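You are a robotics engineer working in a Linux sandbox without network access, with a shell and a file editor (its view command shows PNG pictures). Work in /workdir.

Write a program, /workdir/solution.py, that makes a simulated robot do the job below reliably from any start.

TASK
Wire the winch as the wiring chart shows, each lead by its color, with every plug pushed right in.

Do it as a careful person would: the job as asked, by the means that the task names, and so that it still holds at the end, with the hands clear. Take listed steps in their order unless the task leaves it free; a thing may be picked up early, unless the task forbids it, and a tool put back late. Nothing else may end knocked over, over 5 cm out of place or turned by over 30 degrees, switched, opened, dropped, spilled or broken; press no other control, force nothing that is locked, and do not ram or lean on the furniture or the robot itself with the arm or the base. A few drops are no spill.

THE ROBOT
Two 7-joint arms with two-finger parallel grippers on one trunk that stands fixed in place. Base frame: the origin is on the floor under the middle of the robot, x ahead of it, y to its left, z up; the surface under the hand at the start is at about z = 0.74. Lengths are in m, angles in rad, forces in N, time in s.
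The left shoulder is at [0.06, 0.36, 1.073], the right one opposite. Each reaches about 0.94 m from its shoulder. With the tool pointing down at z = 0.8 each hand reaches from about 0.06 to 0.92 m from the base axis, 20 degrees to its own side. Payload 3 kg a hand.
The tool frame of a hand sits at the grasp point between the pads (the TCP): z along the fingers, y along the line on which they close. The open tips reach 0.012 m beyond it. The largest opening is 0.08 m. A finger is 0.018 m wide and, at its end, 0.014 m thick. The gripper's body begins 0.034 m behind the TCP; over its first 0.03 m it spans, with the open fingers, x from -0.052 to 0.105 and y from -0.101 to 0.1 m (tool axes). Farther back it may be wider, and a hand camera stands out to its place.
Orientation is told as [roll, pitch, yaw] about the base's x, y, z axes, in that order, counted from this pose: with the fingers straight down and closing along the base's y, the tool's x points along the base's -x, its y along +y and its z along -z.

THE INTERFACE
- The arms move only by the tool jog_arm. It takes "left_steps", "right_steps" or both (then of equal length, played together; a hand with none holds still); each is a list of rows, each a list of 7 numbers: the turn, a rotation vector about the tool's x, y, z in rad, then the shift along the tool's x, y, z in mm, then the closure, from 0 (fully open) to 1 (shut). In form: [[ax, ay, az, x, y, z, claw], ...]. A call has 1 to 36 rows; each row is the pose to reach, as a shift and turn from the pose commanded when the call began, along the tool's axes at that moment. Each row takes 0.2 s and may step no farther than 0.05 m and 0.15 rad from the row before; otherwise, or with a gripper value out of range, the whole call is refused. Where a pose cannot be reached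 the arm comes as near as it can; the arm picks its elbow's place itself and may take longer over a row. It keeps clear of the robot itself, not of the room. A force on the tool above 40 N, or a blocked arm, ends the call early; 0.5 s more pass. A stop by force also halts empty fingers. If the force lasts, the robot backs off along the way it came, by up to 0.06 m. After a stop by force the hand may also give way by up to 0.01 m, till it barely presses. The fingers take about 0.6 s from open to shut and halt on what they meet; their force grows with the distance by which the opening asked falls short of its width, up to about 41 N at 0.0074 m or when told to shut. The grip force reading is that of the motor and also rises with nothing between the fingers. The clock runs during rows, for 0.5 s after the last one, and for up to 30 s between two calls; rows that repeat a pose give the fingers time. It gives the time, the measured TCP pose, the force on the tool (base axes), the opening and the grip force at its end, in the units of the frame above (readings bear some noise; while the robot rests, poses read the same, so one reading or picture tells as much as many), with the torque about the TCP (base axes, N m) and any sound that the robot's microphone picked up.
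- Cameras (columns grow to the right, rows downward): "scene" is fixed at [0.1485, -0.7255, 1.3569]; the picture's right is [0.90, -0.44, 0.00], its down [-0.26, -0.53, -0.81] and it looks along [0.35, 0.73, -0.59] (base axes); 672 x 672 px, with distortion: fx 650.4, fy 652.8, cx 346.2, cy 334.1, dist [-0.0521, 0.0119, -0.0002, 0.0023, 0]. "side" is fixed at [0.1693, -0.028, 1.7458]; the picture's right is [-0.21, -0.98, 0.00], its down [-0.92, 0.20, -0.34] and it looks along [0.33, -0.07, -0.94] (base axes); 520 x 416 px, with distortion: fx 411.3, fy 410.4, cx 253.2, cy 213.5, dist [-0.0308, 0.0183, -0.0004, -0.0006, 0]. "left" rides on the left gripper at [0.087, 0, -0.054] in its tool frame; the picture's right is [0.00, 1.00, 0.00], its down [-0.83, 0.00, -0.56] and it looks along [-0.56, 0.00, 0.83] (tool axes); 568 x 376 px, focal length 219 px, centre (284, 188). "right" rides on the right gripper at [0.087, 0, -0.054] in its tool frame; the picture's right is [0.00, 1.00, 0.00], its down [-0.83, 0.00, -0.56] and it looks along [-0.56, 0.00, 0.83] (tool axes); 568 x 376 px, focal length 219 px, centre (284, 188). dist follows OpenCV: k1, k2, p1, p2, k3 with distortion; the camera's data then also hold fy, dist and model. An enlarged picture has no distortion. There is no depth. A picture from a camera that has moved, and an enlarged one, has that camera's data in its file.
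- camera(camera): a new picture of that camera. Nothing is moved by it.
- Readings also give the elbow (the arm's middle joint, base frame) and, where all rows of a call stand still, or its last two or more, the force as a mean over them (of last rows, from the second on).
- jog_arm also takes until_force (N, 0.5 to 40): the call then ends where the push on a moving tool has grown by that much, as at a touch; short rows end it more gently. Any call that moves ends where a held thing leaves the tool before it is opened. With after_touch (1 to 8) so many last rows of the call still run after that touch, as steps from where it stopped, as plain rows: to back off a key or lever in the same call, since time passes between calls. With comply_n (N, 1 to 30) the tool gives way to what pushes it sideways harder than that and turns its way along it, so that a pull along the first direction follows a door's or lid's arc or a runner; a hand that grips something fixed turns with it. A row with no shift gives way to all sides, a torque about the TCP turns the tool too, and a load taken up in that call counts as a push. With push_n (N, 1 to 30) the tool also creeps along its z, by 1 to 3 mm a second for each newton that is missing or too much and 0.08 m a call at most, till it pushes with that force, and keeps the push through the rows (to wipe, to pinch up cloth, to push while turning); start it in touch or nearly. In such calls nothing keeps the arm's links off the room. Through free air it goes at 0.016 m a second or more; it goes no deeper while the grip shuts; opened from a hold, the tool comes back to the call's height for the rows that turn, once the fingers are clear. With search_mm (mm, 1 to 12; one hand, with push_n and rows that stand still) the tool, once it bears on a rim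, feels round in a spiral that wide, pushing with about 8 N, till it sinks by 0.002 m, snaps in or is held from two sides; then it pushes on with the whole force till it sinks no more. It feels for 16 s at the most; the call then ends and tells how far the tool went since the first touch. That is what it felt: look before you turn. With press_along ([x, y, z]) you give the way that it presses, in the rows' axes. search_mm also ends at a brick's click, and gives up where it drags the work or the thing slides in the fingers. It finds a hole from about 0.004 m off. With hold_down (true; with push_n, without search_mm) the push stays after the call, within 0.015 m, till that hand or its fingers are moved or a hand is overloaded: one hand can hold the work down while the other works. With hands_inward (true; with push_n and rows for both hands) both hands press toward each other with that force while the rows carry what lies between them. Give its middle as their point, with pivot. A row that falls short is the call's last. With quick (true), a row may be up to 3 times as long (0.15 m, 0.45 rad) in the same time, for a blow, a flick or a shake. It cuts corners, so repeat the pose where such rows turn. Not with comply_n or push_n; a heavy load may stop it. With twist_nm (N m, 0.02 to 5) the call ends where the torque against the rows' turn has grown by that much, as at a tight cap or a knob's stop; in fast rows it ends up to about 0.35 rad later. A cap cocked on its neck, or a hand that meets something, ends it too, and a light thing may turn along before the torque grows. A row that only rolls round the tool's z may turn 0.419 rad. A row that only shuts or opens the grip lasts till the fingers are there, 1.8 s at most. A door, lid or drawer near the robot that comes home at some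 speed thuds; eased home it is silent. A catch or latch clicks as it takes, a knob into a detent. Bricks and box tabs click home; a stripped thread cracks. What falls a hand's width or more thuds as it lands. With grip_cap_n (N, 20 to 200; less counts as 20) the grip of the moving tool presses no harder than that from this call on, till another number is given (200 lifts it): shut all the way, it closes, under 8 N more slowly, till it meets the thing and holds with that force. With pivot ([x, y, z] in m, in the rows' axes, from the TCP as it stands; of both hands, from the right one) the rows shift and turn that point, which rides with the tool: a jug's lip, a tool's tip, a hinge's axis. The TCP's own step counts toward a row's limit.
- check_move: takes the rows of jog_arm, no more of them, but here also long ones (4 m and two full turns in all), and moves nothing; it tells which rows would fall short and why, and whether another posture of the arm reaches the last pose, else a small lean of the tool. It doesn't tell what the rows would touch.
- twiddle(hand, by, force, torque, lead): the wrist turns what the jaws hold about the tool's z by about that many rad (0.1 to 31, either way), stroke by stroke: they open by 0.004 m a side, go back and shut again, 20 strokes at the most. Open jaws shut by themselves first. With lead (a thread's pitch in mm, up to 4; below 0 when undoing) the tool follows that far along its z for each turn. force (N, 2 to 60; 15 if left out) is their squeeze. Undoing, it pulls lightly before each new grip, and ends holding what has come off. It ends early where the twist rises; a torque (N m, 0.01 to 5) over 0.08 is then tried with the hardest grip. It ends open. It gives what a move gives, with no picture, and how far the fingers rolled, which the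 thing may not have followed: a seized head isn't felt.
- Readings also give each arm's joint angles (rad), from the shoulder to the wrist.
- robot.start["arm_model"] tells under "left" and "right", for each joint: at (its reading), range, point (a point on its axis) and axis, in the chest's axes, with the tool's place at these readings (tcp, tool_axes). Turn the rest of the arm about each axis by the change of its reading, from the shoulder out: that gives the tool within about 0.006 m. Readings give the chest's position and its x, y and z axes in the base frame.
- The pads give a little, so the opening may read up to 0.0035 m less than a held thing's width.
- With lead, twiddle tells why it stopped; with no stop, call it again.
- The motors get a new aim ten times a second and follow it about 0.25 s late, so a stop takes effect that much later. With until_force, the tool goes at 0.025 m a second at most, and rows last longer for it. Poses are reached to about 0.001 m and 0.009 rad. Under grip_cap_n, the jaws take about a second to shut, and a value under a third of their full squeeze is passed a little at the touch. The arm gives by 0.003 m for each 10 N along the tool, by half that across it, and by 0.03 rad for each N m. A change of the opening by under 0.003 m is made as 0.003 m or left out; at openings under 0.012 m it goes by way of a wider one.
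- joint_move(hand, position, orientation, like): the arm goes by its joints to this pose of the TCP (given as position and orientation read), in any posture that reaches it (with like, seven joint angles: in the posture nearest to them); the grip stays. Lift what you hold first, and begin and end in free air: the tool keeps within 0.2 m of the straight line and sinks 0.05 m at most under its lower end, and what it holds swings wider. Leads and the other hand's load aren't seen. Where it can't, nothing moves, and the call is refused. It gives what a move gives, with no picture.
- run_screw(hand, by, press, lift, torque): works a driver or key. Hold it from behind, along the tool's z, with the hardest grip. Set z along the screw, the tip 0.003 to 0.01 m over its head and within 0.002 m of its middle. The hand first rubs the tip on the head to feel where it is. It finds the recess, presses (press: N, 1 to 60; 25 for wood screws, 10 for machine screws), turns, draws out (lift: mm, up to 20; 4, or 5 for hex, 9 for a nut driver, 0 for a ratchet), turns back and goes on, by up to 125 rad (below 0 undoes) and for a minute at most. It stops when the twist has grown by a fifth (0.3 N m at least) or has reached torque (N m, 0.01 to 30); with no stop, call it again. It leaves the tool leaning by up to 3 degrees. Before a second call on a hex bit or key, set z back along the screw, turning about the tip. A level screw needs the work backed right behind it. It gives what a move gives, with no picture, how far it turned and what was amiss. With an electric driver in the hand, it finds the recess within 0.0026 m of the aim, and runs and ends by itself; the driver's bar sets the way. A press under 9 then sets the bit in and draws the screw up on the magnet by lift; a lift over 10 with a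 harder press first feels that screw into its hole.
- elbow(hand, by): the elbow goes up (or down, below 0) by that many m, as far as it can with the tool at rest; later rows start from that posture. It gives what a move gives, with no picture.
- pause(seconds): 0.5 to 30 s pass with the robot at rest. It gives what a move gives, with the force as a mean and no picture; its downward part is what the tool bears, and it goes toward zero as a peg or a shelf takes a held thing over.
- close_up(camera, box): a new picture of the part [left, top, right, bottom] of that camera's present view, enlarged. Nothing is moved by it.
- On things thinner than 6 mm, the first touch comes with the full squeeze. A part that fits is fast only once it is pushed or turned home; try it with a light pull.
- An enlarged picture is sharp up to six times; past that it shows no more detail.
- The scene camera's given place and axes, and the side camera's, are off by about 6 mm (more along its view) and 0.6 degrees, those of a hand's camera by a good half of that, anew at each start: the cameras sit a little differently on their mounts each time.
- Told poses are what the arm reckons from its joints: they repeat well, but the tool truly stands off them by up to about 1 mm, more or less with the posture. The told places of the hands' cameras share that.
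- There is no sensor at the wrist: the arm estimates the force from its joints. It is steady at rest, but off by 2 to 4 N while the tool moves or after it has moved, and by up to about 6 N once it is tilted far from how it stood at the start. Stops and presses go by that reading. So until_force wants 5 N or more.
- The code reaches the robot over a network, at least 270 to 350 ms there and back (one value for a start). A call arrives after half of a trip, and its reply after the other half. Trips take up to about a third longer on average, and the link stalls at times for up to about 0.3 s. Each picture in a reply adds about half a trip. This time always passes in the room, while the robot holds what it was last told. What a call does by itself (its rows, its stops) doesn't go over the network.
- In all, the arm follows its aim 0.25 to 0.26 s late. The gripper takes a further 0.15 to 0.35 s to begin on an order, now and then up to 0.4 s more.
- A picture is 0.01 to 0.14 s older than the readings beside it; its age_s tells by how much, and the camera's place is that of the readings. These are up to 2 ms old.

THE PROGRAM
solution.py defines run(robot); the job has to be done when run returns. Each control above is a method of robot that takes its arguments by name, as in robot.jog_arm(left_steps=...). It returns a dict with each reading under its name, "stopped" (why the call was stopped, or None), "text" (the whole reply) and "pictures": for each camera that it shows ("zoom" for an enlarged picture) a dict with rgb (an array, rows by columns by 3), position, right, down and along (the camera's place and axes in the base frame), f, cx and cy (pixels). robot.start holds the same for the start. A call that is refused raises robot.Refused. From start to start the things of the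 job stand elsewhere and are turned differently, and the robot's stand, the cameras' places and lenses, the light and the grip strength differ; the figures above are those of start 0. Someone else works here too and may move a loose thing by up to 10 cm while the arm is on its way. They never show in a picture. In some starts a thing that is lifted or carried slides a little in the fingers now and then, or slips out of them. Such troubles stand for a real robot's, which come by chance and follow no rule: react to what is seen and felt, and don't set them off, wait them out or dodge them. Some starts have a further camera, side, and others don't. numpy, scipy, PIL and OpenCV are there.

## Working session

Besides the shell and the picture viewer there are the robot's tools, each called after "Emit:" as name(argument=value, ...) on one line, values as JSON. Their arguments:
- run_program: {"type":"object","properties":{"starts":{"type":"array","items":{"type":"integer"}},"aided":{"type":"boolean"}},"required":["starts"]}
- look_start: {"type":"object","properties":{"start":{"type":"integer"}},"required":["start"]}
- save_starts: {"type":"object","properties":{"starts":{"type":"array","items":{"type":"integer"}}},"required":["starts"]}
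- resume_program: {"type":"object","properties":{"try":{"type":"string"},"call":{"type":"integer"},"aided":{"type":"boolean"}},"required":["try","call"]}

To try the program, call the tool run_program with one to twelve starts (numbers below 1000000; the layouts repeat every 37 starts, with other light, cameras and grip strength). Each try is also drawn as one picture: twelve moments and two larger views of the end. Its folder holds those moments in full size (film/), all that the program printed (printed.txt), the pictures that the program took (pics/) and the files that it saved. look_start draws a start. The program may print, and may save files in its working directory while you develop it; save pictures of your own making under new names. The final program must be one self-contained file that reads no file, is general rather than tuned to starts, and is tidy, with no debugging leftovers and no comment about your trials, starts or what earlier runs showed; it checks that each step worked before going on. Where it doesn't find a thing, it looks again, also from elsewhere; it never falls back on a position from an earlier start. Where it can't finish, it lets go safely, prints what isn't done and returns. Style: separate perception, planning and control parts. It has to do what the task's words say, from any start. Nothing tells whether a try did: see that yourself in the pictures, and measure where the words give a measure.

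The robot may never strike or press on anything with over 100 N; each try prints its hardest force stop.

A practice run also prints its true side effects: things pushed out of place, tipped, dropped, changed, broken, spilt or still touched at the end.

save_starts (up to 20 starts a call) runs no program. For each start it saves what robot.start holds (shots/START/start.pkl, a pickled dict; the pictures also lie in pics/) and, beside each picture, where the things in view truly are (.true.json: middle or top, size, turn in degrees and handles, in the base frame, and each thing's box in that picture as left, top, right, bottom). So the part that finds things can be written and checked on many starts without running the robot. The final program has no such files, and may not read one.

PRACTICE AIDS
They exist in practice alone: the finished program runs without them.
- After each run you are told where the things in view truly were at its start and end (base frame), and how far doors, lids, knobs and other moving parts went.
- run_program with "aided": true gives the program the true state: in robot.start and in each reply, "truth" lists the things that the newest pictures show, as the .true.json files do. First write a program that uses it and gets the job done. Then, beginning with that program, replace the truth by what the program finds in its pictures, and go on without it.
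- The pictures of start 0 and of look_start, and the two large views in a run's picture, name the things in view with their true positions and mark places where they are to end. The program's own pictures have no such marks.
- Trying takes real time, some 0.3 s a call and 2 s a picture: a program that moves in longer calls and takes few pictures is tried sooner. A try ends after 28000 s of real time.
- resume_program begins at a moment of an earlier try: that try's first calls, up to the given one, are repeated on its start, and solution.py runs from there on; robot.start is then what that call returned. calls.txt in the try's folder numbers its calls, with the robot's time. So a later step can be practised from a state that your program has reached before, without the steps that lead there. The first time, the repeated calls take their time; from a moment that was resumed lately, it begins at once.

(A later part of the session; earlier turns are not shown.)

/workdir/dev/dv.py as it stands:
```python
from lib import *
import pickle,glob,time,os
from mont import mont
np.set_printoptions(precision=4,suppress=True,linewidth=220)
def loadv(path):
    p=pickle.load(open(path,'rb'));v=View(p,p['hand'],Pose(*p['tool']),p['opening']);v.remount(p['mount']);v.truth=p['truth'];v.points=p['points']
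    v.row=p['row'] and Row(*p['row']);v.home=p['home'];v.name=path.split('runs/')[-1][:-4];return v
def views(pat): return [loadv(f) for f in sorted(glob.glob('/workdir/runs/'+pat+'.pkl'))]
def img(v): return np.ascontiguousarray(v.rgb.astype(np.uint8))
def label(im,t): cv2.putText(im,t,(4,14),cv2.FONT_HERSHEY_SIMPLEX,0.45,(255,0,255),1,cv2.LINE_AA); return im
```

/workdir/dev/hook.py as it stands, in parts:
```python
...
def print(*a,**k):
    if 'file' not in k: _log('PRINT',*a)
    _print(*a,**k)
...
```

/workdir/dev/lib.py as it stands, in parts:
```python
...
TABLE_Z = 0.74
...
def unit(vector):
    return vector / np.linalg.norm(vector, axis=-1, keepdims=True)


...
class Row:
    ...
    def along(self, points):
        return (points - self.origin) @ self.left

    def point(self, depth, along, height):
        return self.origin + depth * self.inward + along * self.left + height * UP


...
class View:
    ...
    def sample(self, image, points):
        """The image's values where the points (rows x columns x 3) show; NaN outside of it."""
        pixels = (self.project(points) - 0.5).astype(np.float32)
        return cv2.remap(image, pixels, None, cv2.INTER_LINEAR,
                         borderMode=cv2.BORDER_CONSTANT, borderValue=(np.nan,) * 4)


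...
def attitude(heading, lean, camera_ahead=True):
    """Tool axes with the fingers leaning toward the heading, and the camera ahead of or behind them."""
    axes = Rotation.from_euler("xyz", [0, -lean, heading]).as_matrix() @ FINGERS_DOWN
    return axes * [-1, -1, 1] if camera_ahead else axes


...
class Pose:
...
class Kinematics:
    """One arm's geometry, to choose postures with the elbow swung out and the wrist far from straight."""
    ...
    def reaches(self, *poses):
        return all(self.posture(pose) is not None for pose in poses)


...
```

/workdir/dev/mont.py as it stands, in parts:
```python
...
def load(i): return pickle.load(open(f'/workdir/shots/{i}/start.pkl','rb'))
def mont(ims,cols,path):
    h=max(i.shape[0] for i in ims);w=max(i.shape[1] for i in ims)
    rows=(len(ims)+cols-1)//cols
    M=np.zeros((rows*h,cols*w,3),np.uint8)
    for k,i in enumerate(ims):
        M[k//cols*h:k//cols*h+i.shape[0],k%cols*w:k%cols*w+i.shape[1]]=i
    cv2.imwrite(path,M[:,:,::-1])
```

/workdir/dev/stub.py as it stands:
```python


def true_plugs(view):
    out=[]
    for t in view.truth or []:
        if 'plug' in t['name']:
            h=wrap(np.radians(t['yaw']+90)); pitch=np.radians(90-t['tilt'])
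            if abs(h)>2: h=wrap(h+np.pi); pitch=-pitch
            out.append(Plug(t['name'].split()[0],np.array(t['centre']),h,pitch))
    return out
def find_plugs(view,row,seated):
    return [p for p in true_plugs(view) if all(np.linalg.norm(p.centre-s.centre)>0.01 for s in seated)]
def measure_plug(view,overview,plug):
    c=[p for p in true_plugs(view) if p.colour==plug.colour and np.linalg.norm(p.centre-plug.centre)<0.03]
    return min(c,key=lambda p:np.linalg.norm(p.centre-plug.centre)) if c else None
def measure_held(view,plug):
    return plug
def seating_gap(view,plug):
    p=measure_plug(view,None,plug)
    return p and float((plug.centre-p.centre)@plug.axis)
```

View /workdir/runs/010_start0/film.png

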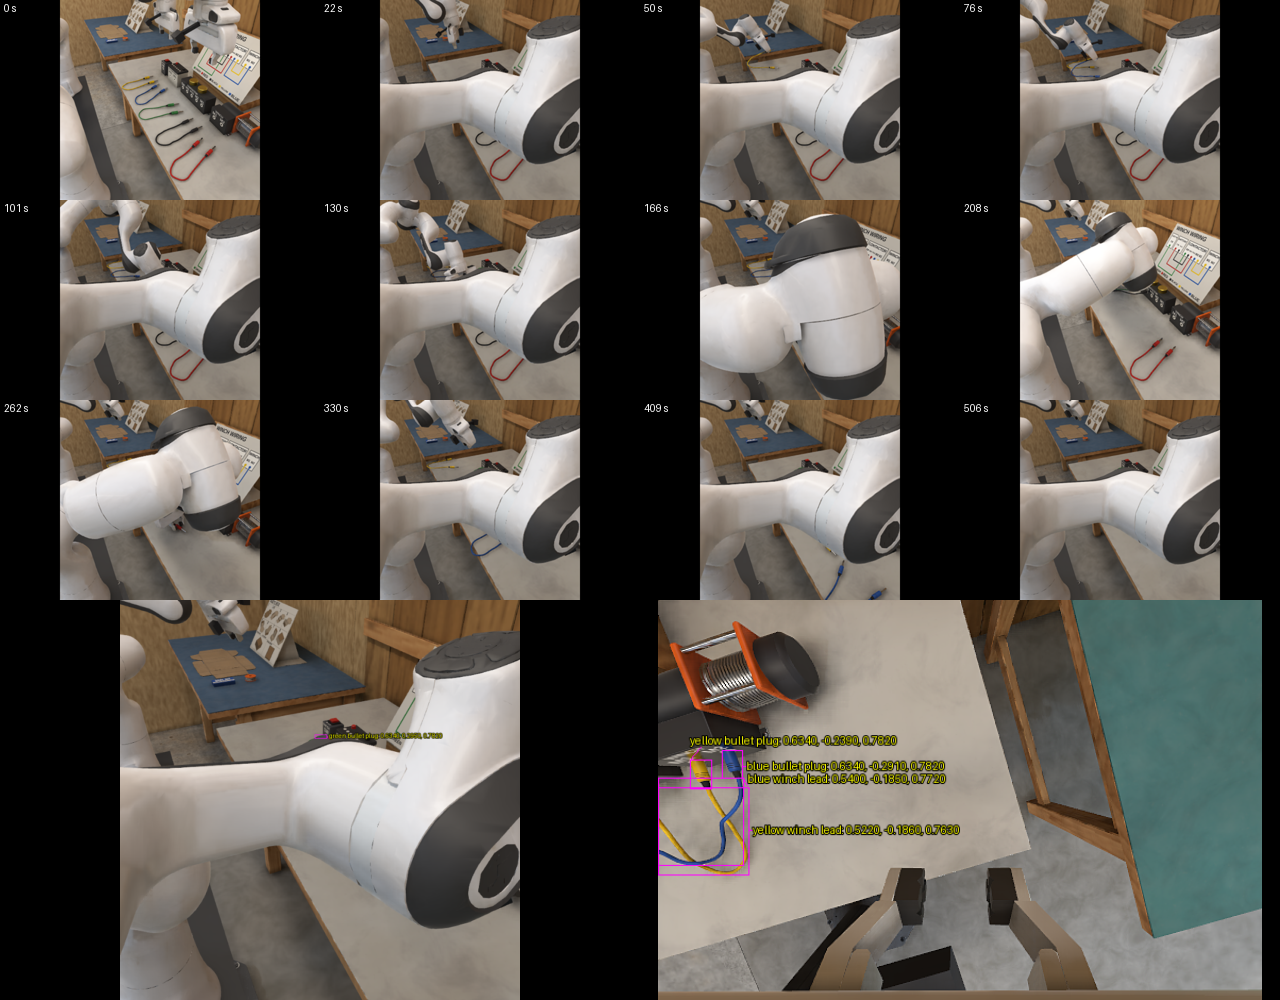

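View /workdir/runs/010_start1/film.png

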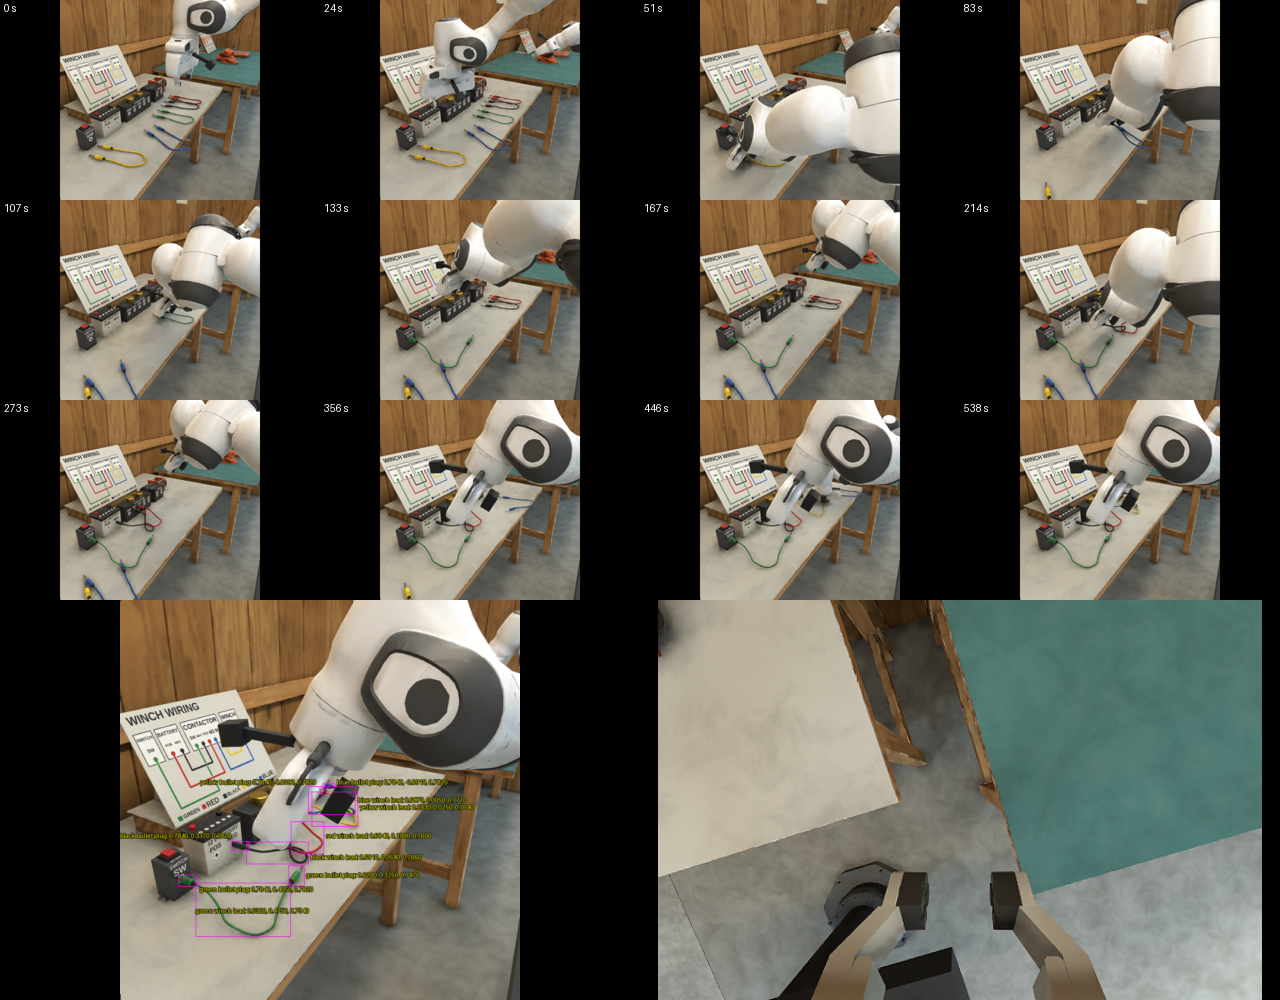

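```bash
cd /workdir/runs; tail -1 010_start0/log.txt; grep -n -E "plan_transfer|PRINT|measure_plug|parking|stopped|Stopped" 010_start1/log.txt | cut -c1-250 | uniq -f1 | head -70
```

```text
real total 1028
27:    parking_places 0.0s {'yellow': np.float64(0.6101807636326568), 'blue': np.float64(0.4601807636326568)} 
31:    plan_transfer 0.3s <T left sock=False open=0.030 lean=0.5 head=16 way=[[0.64, 0.53, 0.82], [0.64, 0.79, 0.82]]> 
34:    measure_plug 0.0s <yellow [0.72, 0.534, 0.747] h=16.0 p=0.0 s=0.00>  TRUE [([0.72, 0.534, 0.747], 16.0, 90), ([0.737, 0.472, 0.747], 16.0, 90)]
35:    plan_transfer 0.1s <T left sock=False open=0.030 lean=0.5 head=16 way=[[0.64, 0.53, 0.82], [0.64, 0.79, 0.82]]> 
37:28 jog9 l t 49.4 [0.7049, 0.5297, 0.7551] [0.002, 0.498, -2.861] w 0.0304 F [2.5, -3.8, -1.2] q [-1.22, 1.24, 0.98, 1.83, -1.92, 0.62, -2.02] real 4 ['stopped in row 9 (left hand): the force on the tool changed by as much as was asked; the c']
44:35 jog13 l t 62.3 [0.6428, 0.795, 0.755] [-0.002, 0.501, -3.137] w 0.0136 F [1.1, -3.5, -0.2] q [-1.49, 1.33, 0.93, 1.58, -1.19, 0.45, -3.3] real 8 ['stopped in row 13 (left hand): the force on the tool changed by as much as was asked; the ']
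54:    plan_transfer 0.3s <T left sock=False open=0.030 lean=0.5 head=-16 way=[[0.64, 0.29, 0.82], [0.64, 0.64, 0.82]]> 
57:    measure_plug 0.0s <blue [0.636, 0.294, 0.747] h=-16.0 p=0.0 s=0.00>  TRUE [([0.636, 0.294, 0.747], -16.0, 90), ([0.618, 0.233, 0.747], -16.0, 90)]
58:    plan_transfer 0.1s <T left sock=False open=0.030 lean=0.5 head=-16 way=[[0.64, 0.29, 0.82], [0.64, 0.64, 0.82]]> 
60:46 jog9 l t 80.4 [0.6208, 0.2978, 0.755] [-0.002, 0.503, 2.859] w 0.0308 F [1.5, -3.2, -0.1] q [-1.09, 1.18, 1.0, 2.15, -2.09, 0.56, -2.06] real 4 ['stopped in row 9 (left hand): the force on the tool changed by as much as was asked; the c']
66:52 jog13 l t 92.5 [0.6441, 0.642, 0.7645] [0.0, 0.499, 3.14] w 0.0136 F [3.1, -3.8, -0.4] q [-1.48, 1.22, 0.94, 1.88, -1.62, 0.41, -2.72] real 11 ['stopped in row 12 (left hand): the force on the tool changed by as much as was asked; the ']
76:    plan_transfer 0.1s <T left sock=True open=0.030 lean=0.5 head=7 way=[[0.64, 0.14, 0.82], [0.64, 0.49, 0.82], [0.7, 0.49, 0.79]]> 
79:    measure_plug 0.0s <green [0.678, 0.138, 0.747] h=7.0 p=0.0 s=0.00>  TRUE [([0.678, 0.138, 0.747], 7.0, 90), ([0.685, 0.074, 0.747], 7.0, 90)]
80:    plan_transfer 0.1s <T left sock=True open=0.030 lean=0.5 head=7 way=[[0.64, 0.14, 0.82], [0.64, 0.49, 0.82], [0.7, 0.49, 0.79]]> 
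82:63 jog9 l t 109.4 [0.6617, 0.1361, 0.7551] [-0.003, 0.501, -3.023] w 0.0308 F [1.2, -2.2, 1.0] q [-0.61, 1.22, 1.05, 1.93, -2.0, 0.92, -1.49] real 4 ['stopped in row 9 (left hand): the force on the tool changed by as much as was asked; the c']
91:71 jog5 l t 126.5 [0.7678, 0.4953, 0.7894] [0.002, 0.485, 3.137] w 0.0136 F [0.4, -4.5, 1.2] q [-1.1, 1.29, 1.03, 1.66, -1.63, 0.6, -2.51] real 18 ['the left tool went since the first touch: [0.0189, 0.0003, 0.0]', 'heard: snap', 'stopped in row 5
95:    measure_plug 0.0s <green [0.784, 0.495, 0.782] h=0.0 p=0.0 s=0.00>  TRUE [([0.784, 0.495, 0.782], 0.0, 90), ([0.603, 0.336, 0.747], -79.0, 90)]
100:    plan_transfer 0.5s None 
101:PRINT Trying again: no hand can take a green plug.
107:    plan_transfer 0.5s None 
108:PRINT Trying again: no hand can take a green plug.
114:    plan_transfer 0.5s None 
115:PRINT Trying again: no hand can take a green plug.
121:    plan_transfer 0.5s None 
122:PRINT Trying again: no hand can take a green plug.
128:    plan_transfer 0.5s None 
129:PRINT Trying again: no hand can take a green plug.
135:    plan_transfer 0.5s None 
136:PRINT Trying again: no hand can take a green plug.
142:    plan_transfer 0.5s None 
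143:PRINT Trying again: no hand can take a green plug.
149:    plan_transfer 0.1s <T left sock=True open=0.030 lean=0.5 head=19 way=[[0.64, 0.0, 0.82], [0.64, 0.19, 0.82], [0.7, 0.19, 0.79]]> 
152:    measure_plug 0.0s <black [0.701, 0.003, 0.747] h=19.0 p=0.0 s=0.00>  TRUE [([0.701, 0.003, 0.747], 19.0, 90), ([0.711, -0.057, 0.748], 21.0, 86)]
153:    plan_transfer 0.1s <T left sock=True open=0.030 lean=0.5 head=19 way=[[0.64, 0.0, 0.82], [0.64, 0.19, 0.82], [0.7, 0.19, 0.79]]> 
155:108 jog9 l t 174.5 [0.6853, -0.0024, 0.7552] [0.0, 0.497, -2.81] w 0.0308 F [2.1, -4.6, 0.8] q [-0.16, 1.27, 0.98, 1.54, -1.77, 1.07, -1.33] real 2 ['stopped in row 9 (left hand): the force on the tool changed by as much as was asked; the c']
164:116 jog5 l t 190.7 [0.7677, 0.1949, 0.7898] [0.002, 0.478, -3.137] w 0.0136 F [-0.3, -3.0, -1.6] q [-0.64, 1.3, 1.08, 1.65, -1.8, 0.82, -1.97] real 16 ['the left tool went since the first touch: [0.019, 0.0, 0.0002]', 'heard: snap', 'stopped in r
168:    measure_plug 0.0s <black [0.784, 0.195, 0.782] h=0.0 p=0.0 s=0.00>  TRUE [([0.784, 0.195, 0.782], 0.0, 90), ([0.69, 0.026, 0.748], -49.0, 85)]
173:    plan_transfer 0.1s <T left sock=True open=0.030 lean=0.5 head=-49 way=[[0.64, 0.03, 0.82], [0.64, 0.34, 0.82], [0.7, 0.34, 0.79]]> 
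176:    measure_plug 0.0s <black [0.69, 0.026, 0.748] h=-49.0 p=5.0 s=0.00>  TRUE [([0.784, 0.195, 0.782], 0.0, 90), ([0.69, 0.026, 0.748], -49.0, 85)]
177:    plan_transfer 0.1s <T left sock=True open=0.030 lean=0.5 head=-49 way=[[0.64, 0.03, 0.82], [0.64, 0.34, 0.82], [0.7, 0.34, 0.79]]> 
179:125 jog9 l t 204.4 [0.6792, 0.0377, 0.7552] [-0.002, 0.499, 2.283] w 0.0308 F [1.0, -1.6, 0.1] q [-0.43, 1.28, 0.93, 1.7, -1.56, 0.44, -2.71] real 5 ['stopped in row 9 (left hand): the force on the tool changed by as much as was asked; the c']
189:134 jog5 l t 223.2 [0.7673, 0.3371, 0.7882] [-0.002, 0.494, -3.14] w 0.0129 F [0.3, -5.2, 2.9] q [-0.86, 1.21, 0.99, 1.72, -1.75, 0.64, -2.13] real 26 ['the left tool went since the first touch: [0.0283, 0.0003, -0.0022]', 'heard: snap', 'stopped
193:    measure_plug 0.0s <black [0.784, 0.337, 0.782] h=1.0 p=0.0 s=0.00>  TRUE [([0.784, 0.195, 0.782], -1.0, 90), ([0.784, 0.337, 0.782], 1.0, 90)]
198:    plan_transfer 0.7s <T left sock=True open=0.037 lean=0.5 head=-86 way=[[0.64, 0.09, 0.82], [0.64, 0.15, 0.82], [0.7, 0.15, 0.79]]> 
202:    measure_plug 0.0s <red [0.56, 0.091, 0.747] h=-100.0 p=0.0 s=0.00>  TRUE [([0.629, 0.088, 0.747], 262.0, 90), ([0.56, 0.091, 0.747], 260.0, 90)]
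203:    plan_transfer 0.4s <T left sock=True open=0.037 lean=0.5 head=-86 way=[[0.64, 0.09, 0.82], [0.64, 0.15, 0.82], [0.7, 0.15, 0.79]]> 
205:144 jog9 l t 240.2 [0.5613, 0.1065, 0.7551] [-0.002, 0.497, 1.646] w 0.0371 F [0.8, -0.9, -0.4] q [-0.89, 1.42, 1.1, 2.11, -1.46, 0.63, -3.57] real 4 ['stopped in row 9 (left hand): the force on the tool changed by as much as was asked; the c']
215:153 jog5 l t 258.7 [0.7685, 0.1501, 0.7899] [-0.005, 0.48, -3.131] w 0.0129 F [0.5, -1.6, -0.3] q [-0.53, 1.29, 1.05, 1.59, -1.78, 0.84, -1.92] real 18 ['the left tool went since the first touch: [0.0188, -0.0002, 0.0002]', 'heard: snap', 'stoppe
219:    measure_plug 0.0s <red [0.784, 0.15, 0.782] h=0.0 p=0.0 s=0.00>  TRUE [([0.765, 0.137, 0.747], -56.0, 90), ([0.784, 0.15, 0.782], 0.0, 90)]
224:    plan_transfer 0.1s None 
225:PRINT Trying again: no hand can take a red plug.
231:    plan_transfer 0.1s None 
232:PRINT Trying again: no hand can take a red plug.
238:    plan_transfer 0.1s None 
239:PRINT Trying again: no hand can take a red plug.
245:    plan_transfer 0.1s None 
246:PRINT Trying again: no hand can take a red plug.
252:    plan_transfer 0.1s None 
253:PRINT Trying again: no hand can take a red plug.
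259:    plan_transfer 0.1s None 
260:PRINT Trying again: no hand can take a red plug.
266:    plan_transfer 0.1s None 
267:PRINT Trying again: no hand can take a red plug.
274:    plan_transfer 0.3s None 
275:    plan_transfer 0.6s <T left sock=False open=0.030 lean=0.5 head=-39 way=[[0.64, 0.52, 1.2], [0.64, -0.17, 1.2], [0.64, -0.17, 0.82]]> 
278:    measure_plug 0.0s <blue [0.604, 0.52, 0.747] h=-39.0 p=0.0 s=0.00>  TRUE [([0.656, 0.633, 0.747], -12.0, 90), ([0.604, 0.52, 0.747], -39.0, 90)]
279:    plan_transfer 0.4s <T left sock=False open=0.030 lean=0.5 head=-39 way=[[0.64, 0.52, 1.2], [0.64, -0.17, 1.2], [0.64, -0.17, 0.82]]> 
281:191 jog9 l t 306.3 [0.5916, 0.5304, 0.7597] [0.0, 0.499, 2.461] w 0.0311 F [2.3, -1.5, -1.1] q [-1.68, 1.41, 1.1, 2.13, -1.48, 0.61, -3.51] real 8 ['stopped in row 8 (left hand): the force on the tool changed by as much as was asked; the c']
282:PRINT Trying again: something lies in the fingers' way to the blue plug.
288:    plan_transfer 0.3s None 
```

```bash
cd /workdir/dev; cat mont.py; cat > s1.py <<'E'
from dv import *
import sys
def sheet(vs,path,w,h,cols):
    ims=[]
    for v in vs:
        im=img(v); s=min(w/im.shape[1],h/im.shape[0]); im=cv2.resize(im,None,fx=s,fy=s,interpolation=cv2.INTER_AREA)
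        c=np.zeros((h,w,3),np.uint8); c[:im.shape[0],:im.shape[1]]=im[:h,:w]; ims.append(label(c,v.name[-22:]))
    while len(ims)%cols: ims.append(np.zeros((h,w,3),np.uint8))
    cv2.imwrite(path,np.vstack([np.hstack(ims[i:i+cols]) for i in range(0,len(ims),cols)])[...,::-1])
if __name__=='__main__':
    vs=views(sys.argv[1]); a=[int(x) for x in sys.argv[2:]]
    if len(a)>3: vs=vs[a[3]:a[4]:(a[5] if len(a)>5 else 1)]
    print(len(vs),[(v.rgb.shape[:2],round(v.focal)) for v in vs[:4]])
    sheet(vs,'/workdir/v/s.png',*a[:3])
E
python s1.py '010_start0/v*find' 426 282 3 3 18; cp ../v/s.png ../v/s_a.png; python s1.py '010_start*/v*take' 256 256 5 0 25;  cp ../v/s.png ../v/s_b.png
```

```text
import pickle,sys,cv2,numpy as np
def load(i): return pickle.load(open(f'/workdir/shots/{i}/start.pkl','rb'))
def mont(ims,cols,path):
    h=max(i.shape[0] for i in ims);w=max(i.shape[1] for i in ims)
    rows=(len(ims)+cols-1)//cols
    M=np.zeros((rows*h,cols*w,3),np.uint8)
    for k,i in enumerate(ims):
        M[k//cols*h:k//cols*h+i.shape[0],k%cols*w:k%cols*w+i.shape[1]]=i
    cv2.imwrite(path,M[:,:,::-1])
15 [((376, 568), 219), ((376, 568), 219), ((376, 568), 219), ((376, 568), 219)]
25 [((376, 568), 545), ((376, 568), 450), ((376, 568), 505), ((376, 568), 493)]
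```

View /workdir/v/s_a.png

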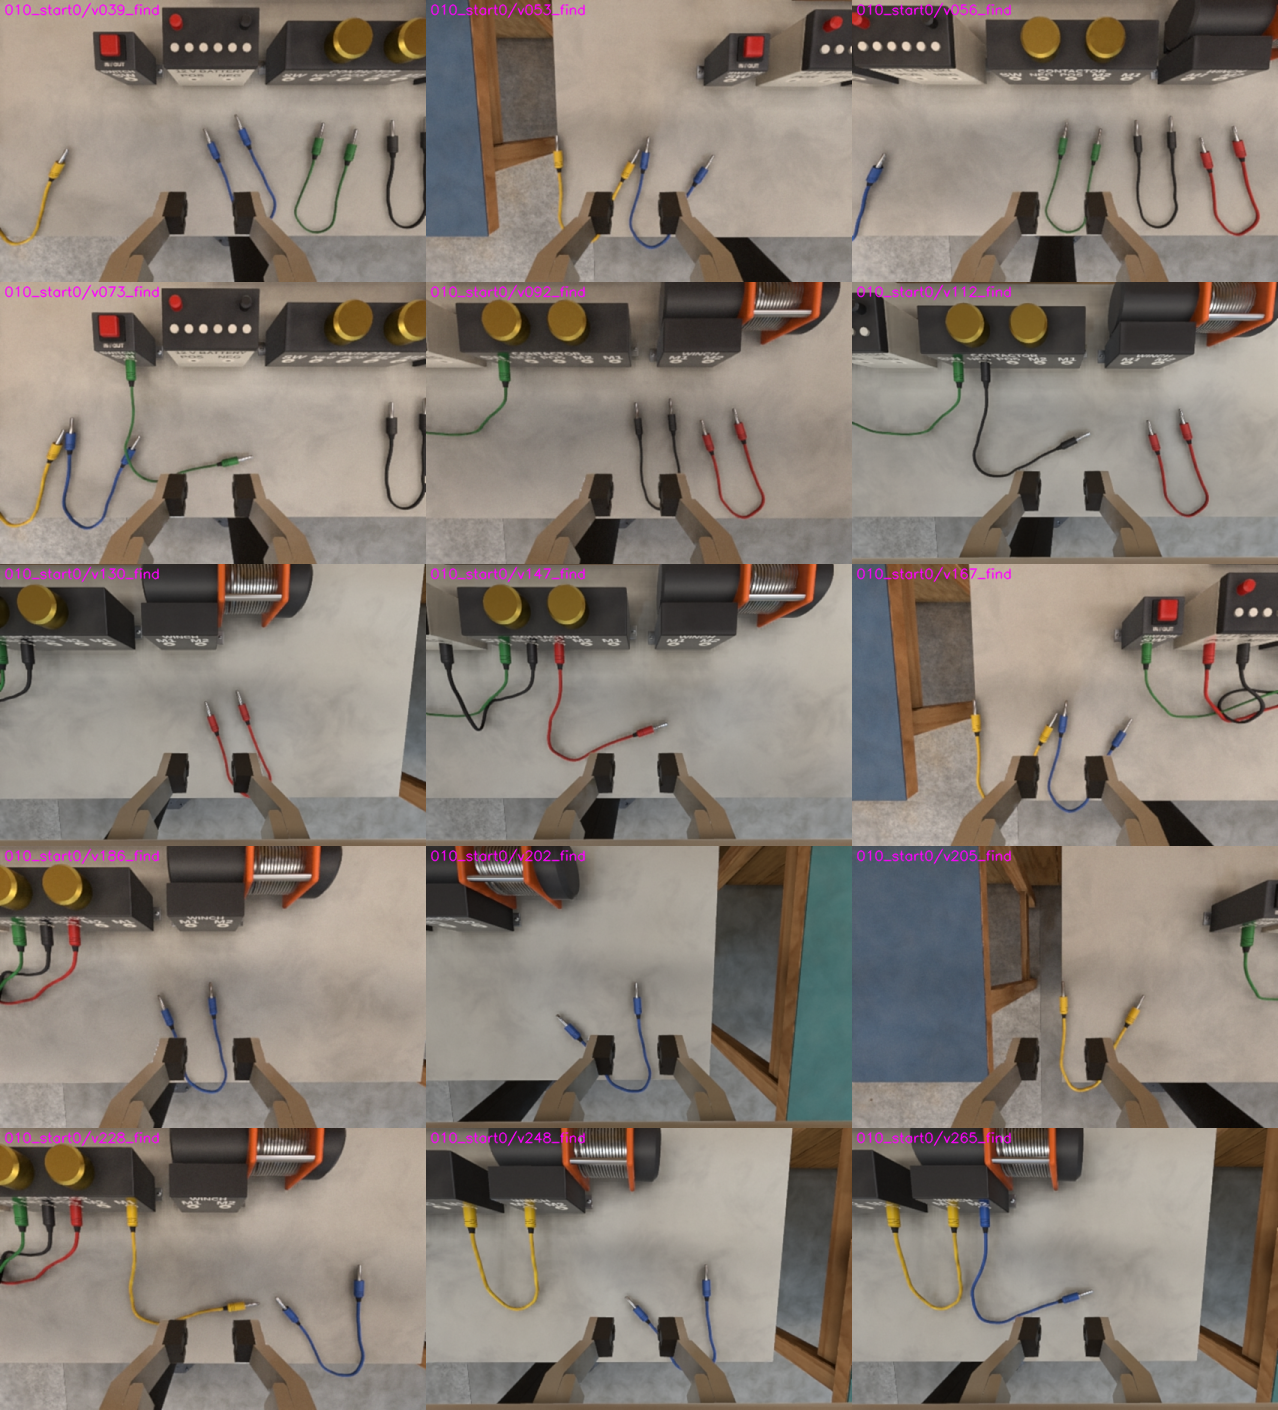

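View /workdir/v/s_b.png

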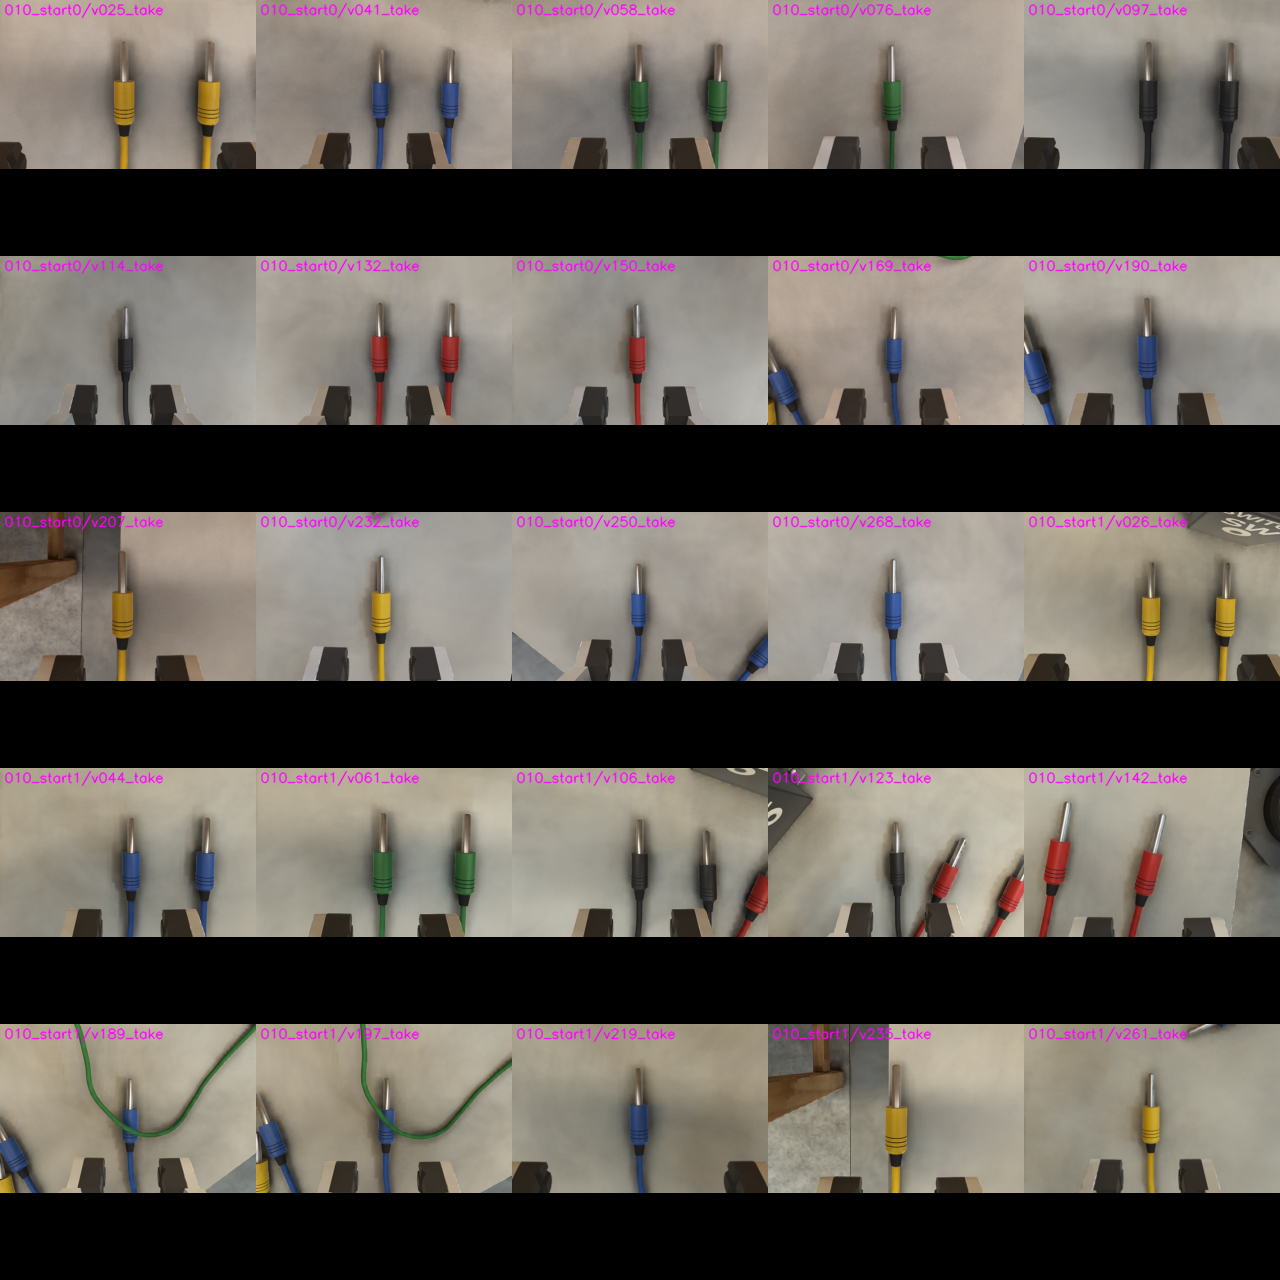

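```bash
cd /workdir/dev; python s1.py '010_start*/v*connect' 256 170 5 0 20; cp ../v/s.png ../v/s_a.png; python s1.py '010_start*/v*inspect' 256 170 5 0 20 >/dev/null;  python - <<'E'
import cv2,numpy as np
cv2.imwrite('/workdir/v/s_a.png',np.vstack([cv2.imread('/workdir/v/s_a.png'),cv2.imread('/workdir/v/s.png')]))
from dv import *
import json
for v in views('010_start*/v*find'):
    a=v.row.along(v.position)
    if abs(a)<0.33: continue
    al=np.arange(0.5,0.75,0.001)*np.sign(a)
    pts=np.array([[v.row.point(d,x,TABLE_Z) for x in al] for d in np.arange(-0.06,0.0,0.002)])
    g=np.nanmedian(v.sample(v.rgb,pts).mean(2),0); d=np.nan_to_num(g[2:]-g[:-2])
    print(v.name,round(a,3),'edge along',round(al[1+np.argmax(d<-15)],3))
lay=json.load(open('lay.json'))
R=[]
for i in range(37):
    yc=lay[i][1] if isinstance(lay,list) else lay[str(i)][1]; xf=lay[i][0] if isinstance(lay,list) else lay[str(i)][0]
    seen={}
    for f in glob.glob(f'/workdir/shots/{i}/pics/*.true.json'):
        T=json.load(open(f)); T=T if isinstance(T,list) else T['things']
        for t in T:
            if 'plug' in t['name']: seen[tuple(t['centre'])]=t
    row=[]
    for c in ('yellow','blue','green','black','red'):
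        vs=[t['centre'][1]-yc for t in seen.values() if t['name'].startswith(c)]
        row+= [max(vs),min(vs)] if vs else [np.nan]*2
    R.append(row)
R=np.array(R); print(np.nanpercentile(R,[0,10,50,90,100],axis=0).round(2)); print(np.sort(R[:,-1]).round(2))
E
```

```text
18 [((376, 568), 400), ((376, 568), 400), ((376, 568), 406), ((376, 568), 406)]
010_start0/v037_find 0.61 edge along 0.614
010_start0/v053_find 0.459 edge along 0.614
010_start0/v167_find 0.444 edge along 0.614
010_start0/v202_find -0.537 edge along -0.683
010_start0/v205_find 0.611 edge along 0.614
010_start0/v248_find -0.401 edge along -0.683
010_start0/v265_find -0.406 edge along -0.683
010_start1/v024_find 0.352 edge along 0.614
010_start1/v039_find 0.612 edge along 0.615
010_start1/v056_find 0.46 edge along 0.614
010_start1/v187_find 0.45 edge along 0.614
010_start1/v195_find 0.451 edge along 0.614
010_start1/v214_find -0.355 edge along -0.682
010_start1/v230_find -0.537 edge along -0.682
010_start1/v233_find 0.613 edge along 0.614
010_start1/v276_find -0.404 edge along -0.682
010_start1/v293_find -0.407 edge along -0.685
[[ 0.17  0.1   0.06  0.   -0.07 -0.13 -0.21 -0.27 -0.38 -0.43]
 [ 0.24  0.18  0.08  0.03 -0.05 -0.12 -0.2  -0.26 -0.36 -0.42]
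 [ 0.27  0.21  0.13  0.07 -0.02 -0.07 -0.16 -0.22 -0.31 -0.37]
 [ 0.31  0.25  0.16  0.1   0.01 -0.05 -0.13 -0.18 -0.27 -0.34]
 [ 0.33  0.27  0.17  0.11  0.03 -0.03 -0.11 -0.17 -0.22 -0.28]]
[-0.43 -0.43 -0.43 -0.43 -0.42 -0.42 -0.42 -0.41 -0.4  -0.4  -0.4  -0.39 -0.39 -0.39 -0.39 -0.38 -0.37 -0.37 -0.37 -0.37 -0.37 -0.37 -0.37 -0.36 -0.36 -0.36 -0.35 -0.35 -0.35 -0.35 -0.35 -0.34 -0.34 -0.34 -0.33 -0.33
 -0.28]
```

View /workdir/v/s_a.png

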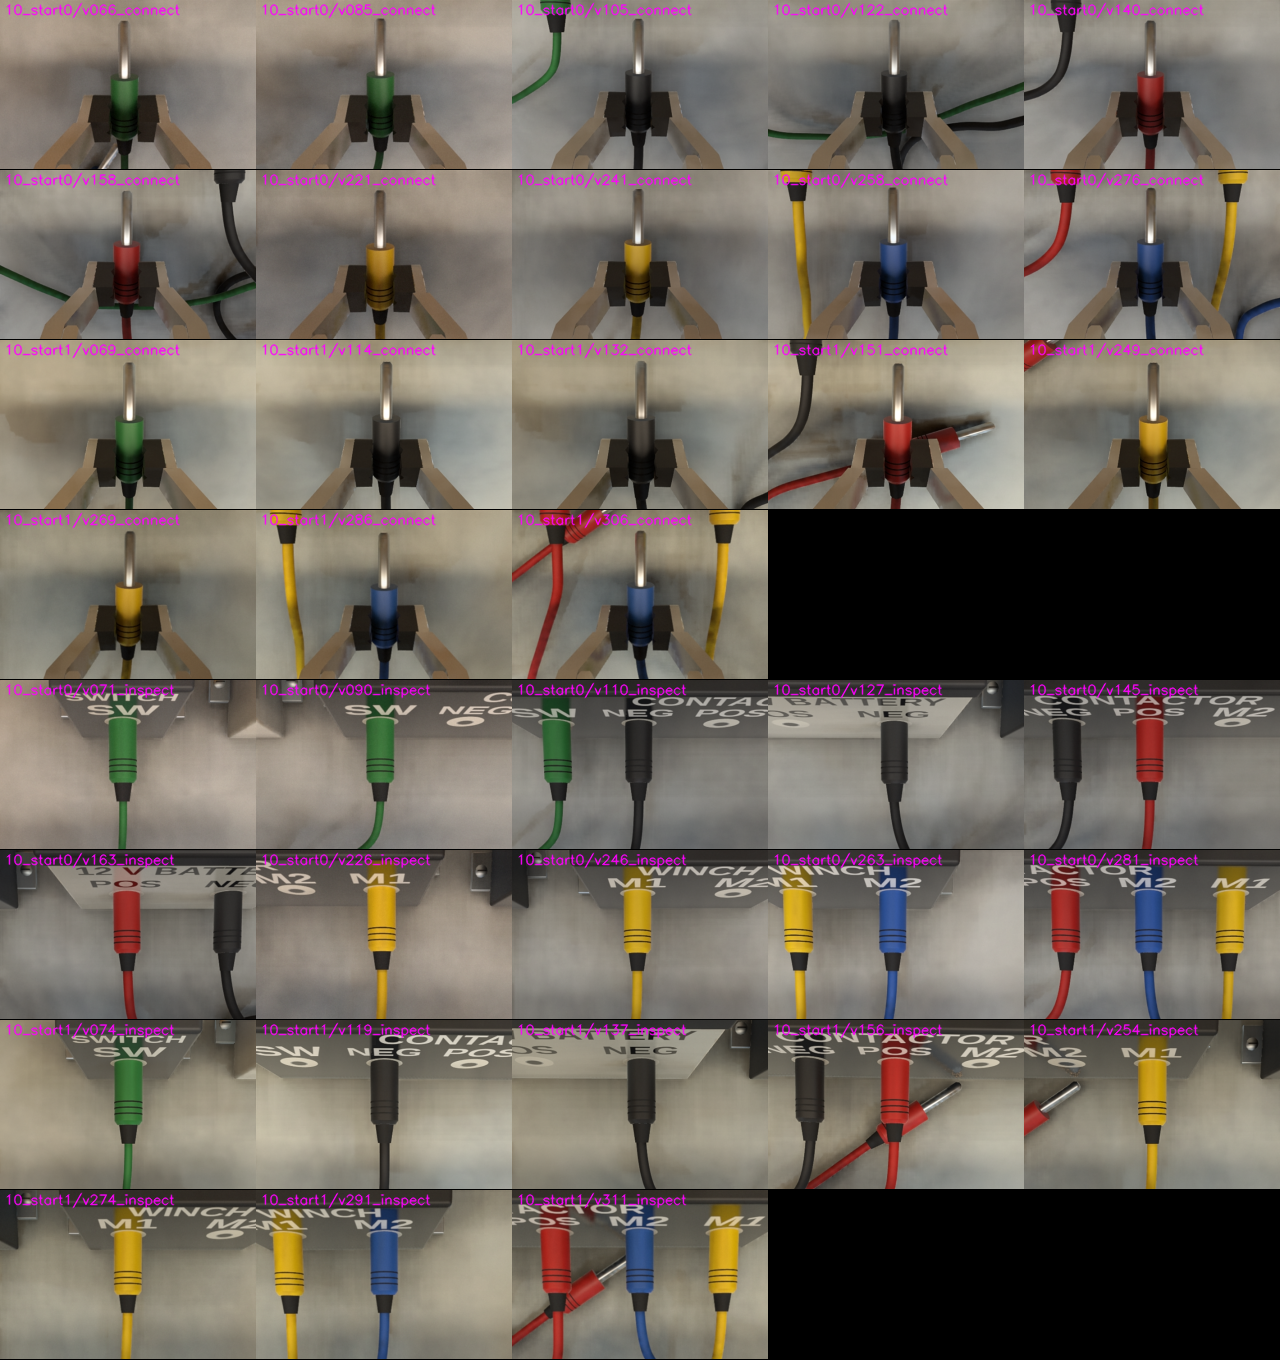

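```bash
cd /workdir/dev; cat > s2.py <<'E'
from dv import *
from stub import *
E
sed -i '1a from lib import *' stub.py; python - <<'E'
from dv import *
from stub import true_plugs
for v in views('010_start*/v*connect'):
    p=min(true_plugs(v),key=lambda p:np.linalg.norm(p.centre-v.tool.position))
    print(v.name[4:15],v.hand[0],p.colour[:3],((p.centre-v.tool.position)*1000).round(1),np.degrees([p.heading,p.pitch]).round(),v.opening,end=' | ' if v.name[-9] in '13579' else '\n')
import pickle
st=pickle.load(open('/workdir/shots/1/start.pkl','rb'))
for h in ('left','right'):
    k=Kinematics(st,h); print(h,k.limits.round(2).tolist())
k=Kinematics(st,'left')
for x in (0.48,0.62):
  for y in (-0.1,0.1,0.35,0.6,0.8):
    out=[]
    for lean,ahead in ((0.5,True),(0.0,True),(0.0,False)):
        ok=[k.reaches(Pose(np.array([x,y,0.755]),attitude(np.radians(h),lean,ahead))) for h in range(-180,180,10)]
        out.append(''.join('#' if o else ('|' if i==18 else '.') for i,o in enumerate(ok)))
    print(x,'%5.2f'%y,*out)
E
grep -E "plan_transfer" ../runs/010_start0/log.txt | cut -c1-90 | awk 'NR%2==0' | cut -c23-
```

```text
start0/v066 l gre [15.4  0.1 -7. ] [0. 0.] 0.0137
start0/v085 l gre [16.5 -0.5 -7.5] [0. 0.] 0.0129 | start0/v105 r bla [16.7 -0.7 -7.5] [0. 0.] 0.0137 | start0/v122 r bla [15.3  0.1 -7.9] [-1.  0.] 0.0129
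start0/v140 r red [16.2 -0.6 -7.5] [0. 0.] 0.0137
start0/v158 r red [15.8  0.1 -7.9] [-1.  0.] 0.0129
start0/v221 l yel [15.2 -0.4 -7.4] [0. 0.] 0.0137 | start0/v241 r yel [16.5 -1.  -8.6] [-1.  0.] 0.0129 | start0/v258 r blu [17.1 -0.4 -7.6] [0. 0.] 0.0137
start0/v276 r blu [16.6 -0.1 -8. ] [-1.  0.] 0.0129
start1/v069 l gre [15.6  0.3 -7.5] [0. 0.] 0.0136 | start1/v114 l bla [16.6  0.2 -7.2] [0. 0.] 0.0136
start1/v132 l bla [16.5 -0.1 -7. ] [-1.  4.] 0.0129
start1/v151 l red [15.1 -0.6 -7.4] [-1.  0.] 0.0129 | start1/v249 l yel [15.3  0.  -7. ] [0. 0.] 0.0136 | start1/v269 r yel [16.5 -0.7 -8.1] [-1.  0.] 0.0129 | start1/v286 r blu [15.9  0.  -7.2] [0. 0.] 0.0136
start1/v306 r blu [16.1 -0.6 -6.7] [-1.  0.] 0.0129
left [[-2.86, 2.86], [-1.73, 1.73], [-2.86, 2.86], [0.1, 3.04], [-2.86, 2.86], [-0.58, 3.12], [-3.65, 2.08]]
right [[-2.86, 2.86], [-1.73, 1.73], [-2.86, 2.86], [0.1, 3.04], [-2.86, 2.86], [-0.58, 3.12], [-3.65, 2.08]]
0.48 -0.10 ##......############################ ###....############################# #####################....###########
0.48  0.10 ####.....########################### ####....############################ ######################....##########
0.48  0.35 #######.....######################## #######...########################## #########################...########
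0.48  0.60 ##########.....##################### ##########....###################### ############################....####
0.48  0.80 ###########......################### ############....#################### ##############################....##
0.62 -0.10 ..#.......#################......... ###......########################### #####################......#########
0.62  0.10 ####......########################## #####....########################### #######################....#########
0.62  0.35 #######.....######################## #######....######################### #########################....#######
0.62  0.60 #########......##################### ##########....###################### ############################....####
0.62  0.80 .........##......################### ###########.....#################### #############################.....##
 <T left sock=False open=0.030 lean=0.5 head=5 way=[[0.49, 0.28, 0.8
 <T left sock=False open=0.030 lean=0.5 head=24 way=[[0.49, 0.17, 0.
 <T left sock=True open=0.030 lean=0.5 head=-11 way=[[0.49, -0.04, 0
 <T left sock=True open=0.030 lean=0.5 head=-77 way=[[0.49, 0.12, 0.
 <T right sock=True open=0.030 lean=0.5 head=7 way=[[0.49, -0.18, 0.
 <T right sock=True open=0.030 lean=0.5 head=-64 way=[[0.49, -0.15, 
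 <T right sock=True open=0.030 lean=0.5 head=20 way=[[0.49, -0.31, 0
 <T right sock=True open=0.030 lean=0.5 head=-71 way=[[0.49, -0.2, 0
 <T left sock=False open=0.030 lean=0.5 head=-31 way=[[0.49, 0.32, 1
 <T right sock=False open=0.030 lean=0.5 head=6 way=[[0.49, -0.27, 0
 <T left sock=True open=0.030 lean=0.5 head=2 way=[[0.49, 0.6, 1.2],
 <T right sock=True open=0.030 lean=0.5 head=-81 way=[[0.49, -0.33, 
 <T right sock=True open=0.030 lean=0.5 head=41 way=[[0.49, -0.42, 0
 <T right sock=True open=0.030 lean=0.5 head=-72 way=[[0.49, -0.44, 
```

```bash
cd /workdir/dev; cat > s2.py <<'E'
from dv import *
from stub import true_plugs
def board(v,p,S,T):
    side=unit(np.cross(p.centre-v.position,p.axis))
    return v.sample(v.rgb,p.centre+S[:,None,None]*p.axis+T[None,:,None]*side)
S=np.arange(0.044,-0.048,-0.0001);T=np.arange(-0.0105,0.0105,0.0001)
ims=[]
for pat,idx in (('010_start0/v*take',(0,4,6)),('010_start0/v*connect',(0,2,4)),):
    vs=views(pat)
    for i in idx:
        v=vs[i];p=min(true_plugs(v),key=lambda p:np.linalg.norm(p.centre-v.points.mean(0)))
        im=np.clip(np.nan_to_num(board(v,p,S,T))*1.4,0,255).astype(np.uint8)
        for s in range(-45,45,5):
            y=int((0.044-s/1000)/0.0001); cv2.line(im,(0,y),(12,y),(255,0,255)); cv2.putText(im,str(s),(14,y+4),0,0.35,(255,0,255))
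        for t in range(-10,11,5): cv2.line(im,(105+10*t,0),(105+10*t,15),(255,0,255))
        ims.append(im)
mont(ims,6,'/workdir/v/s.png')
E
python s2.py
```

```text
(no output)
```

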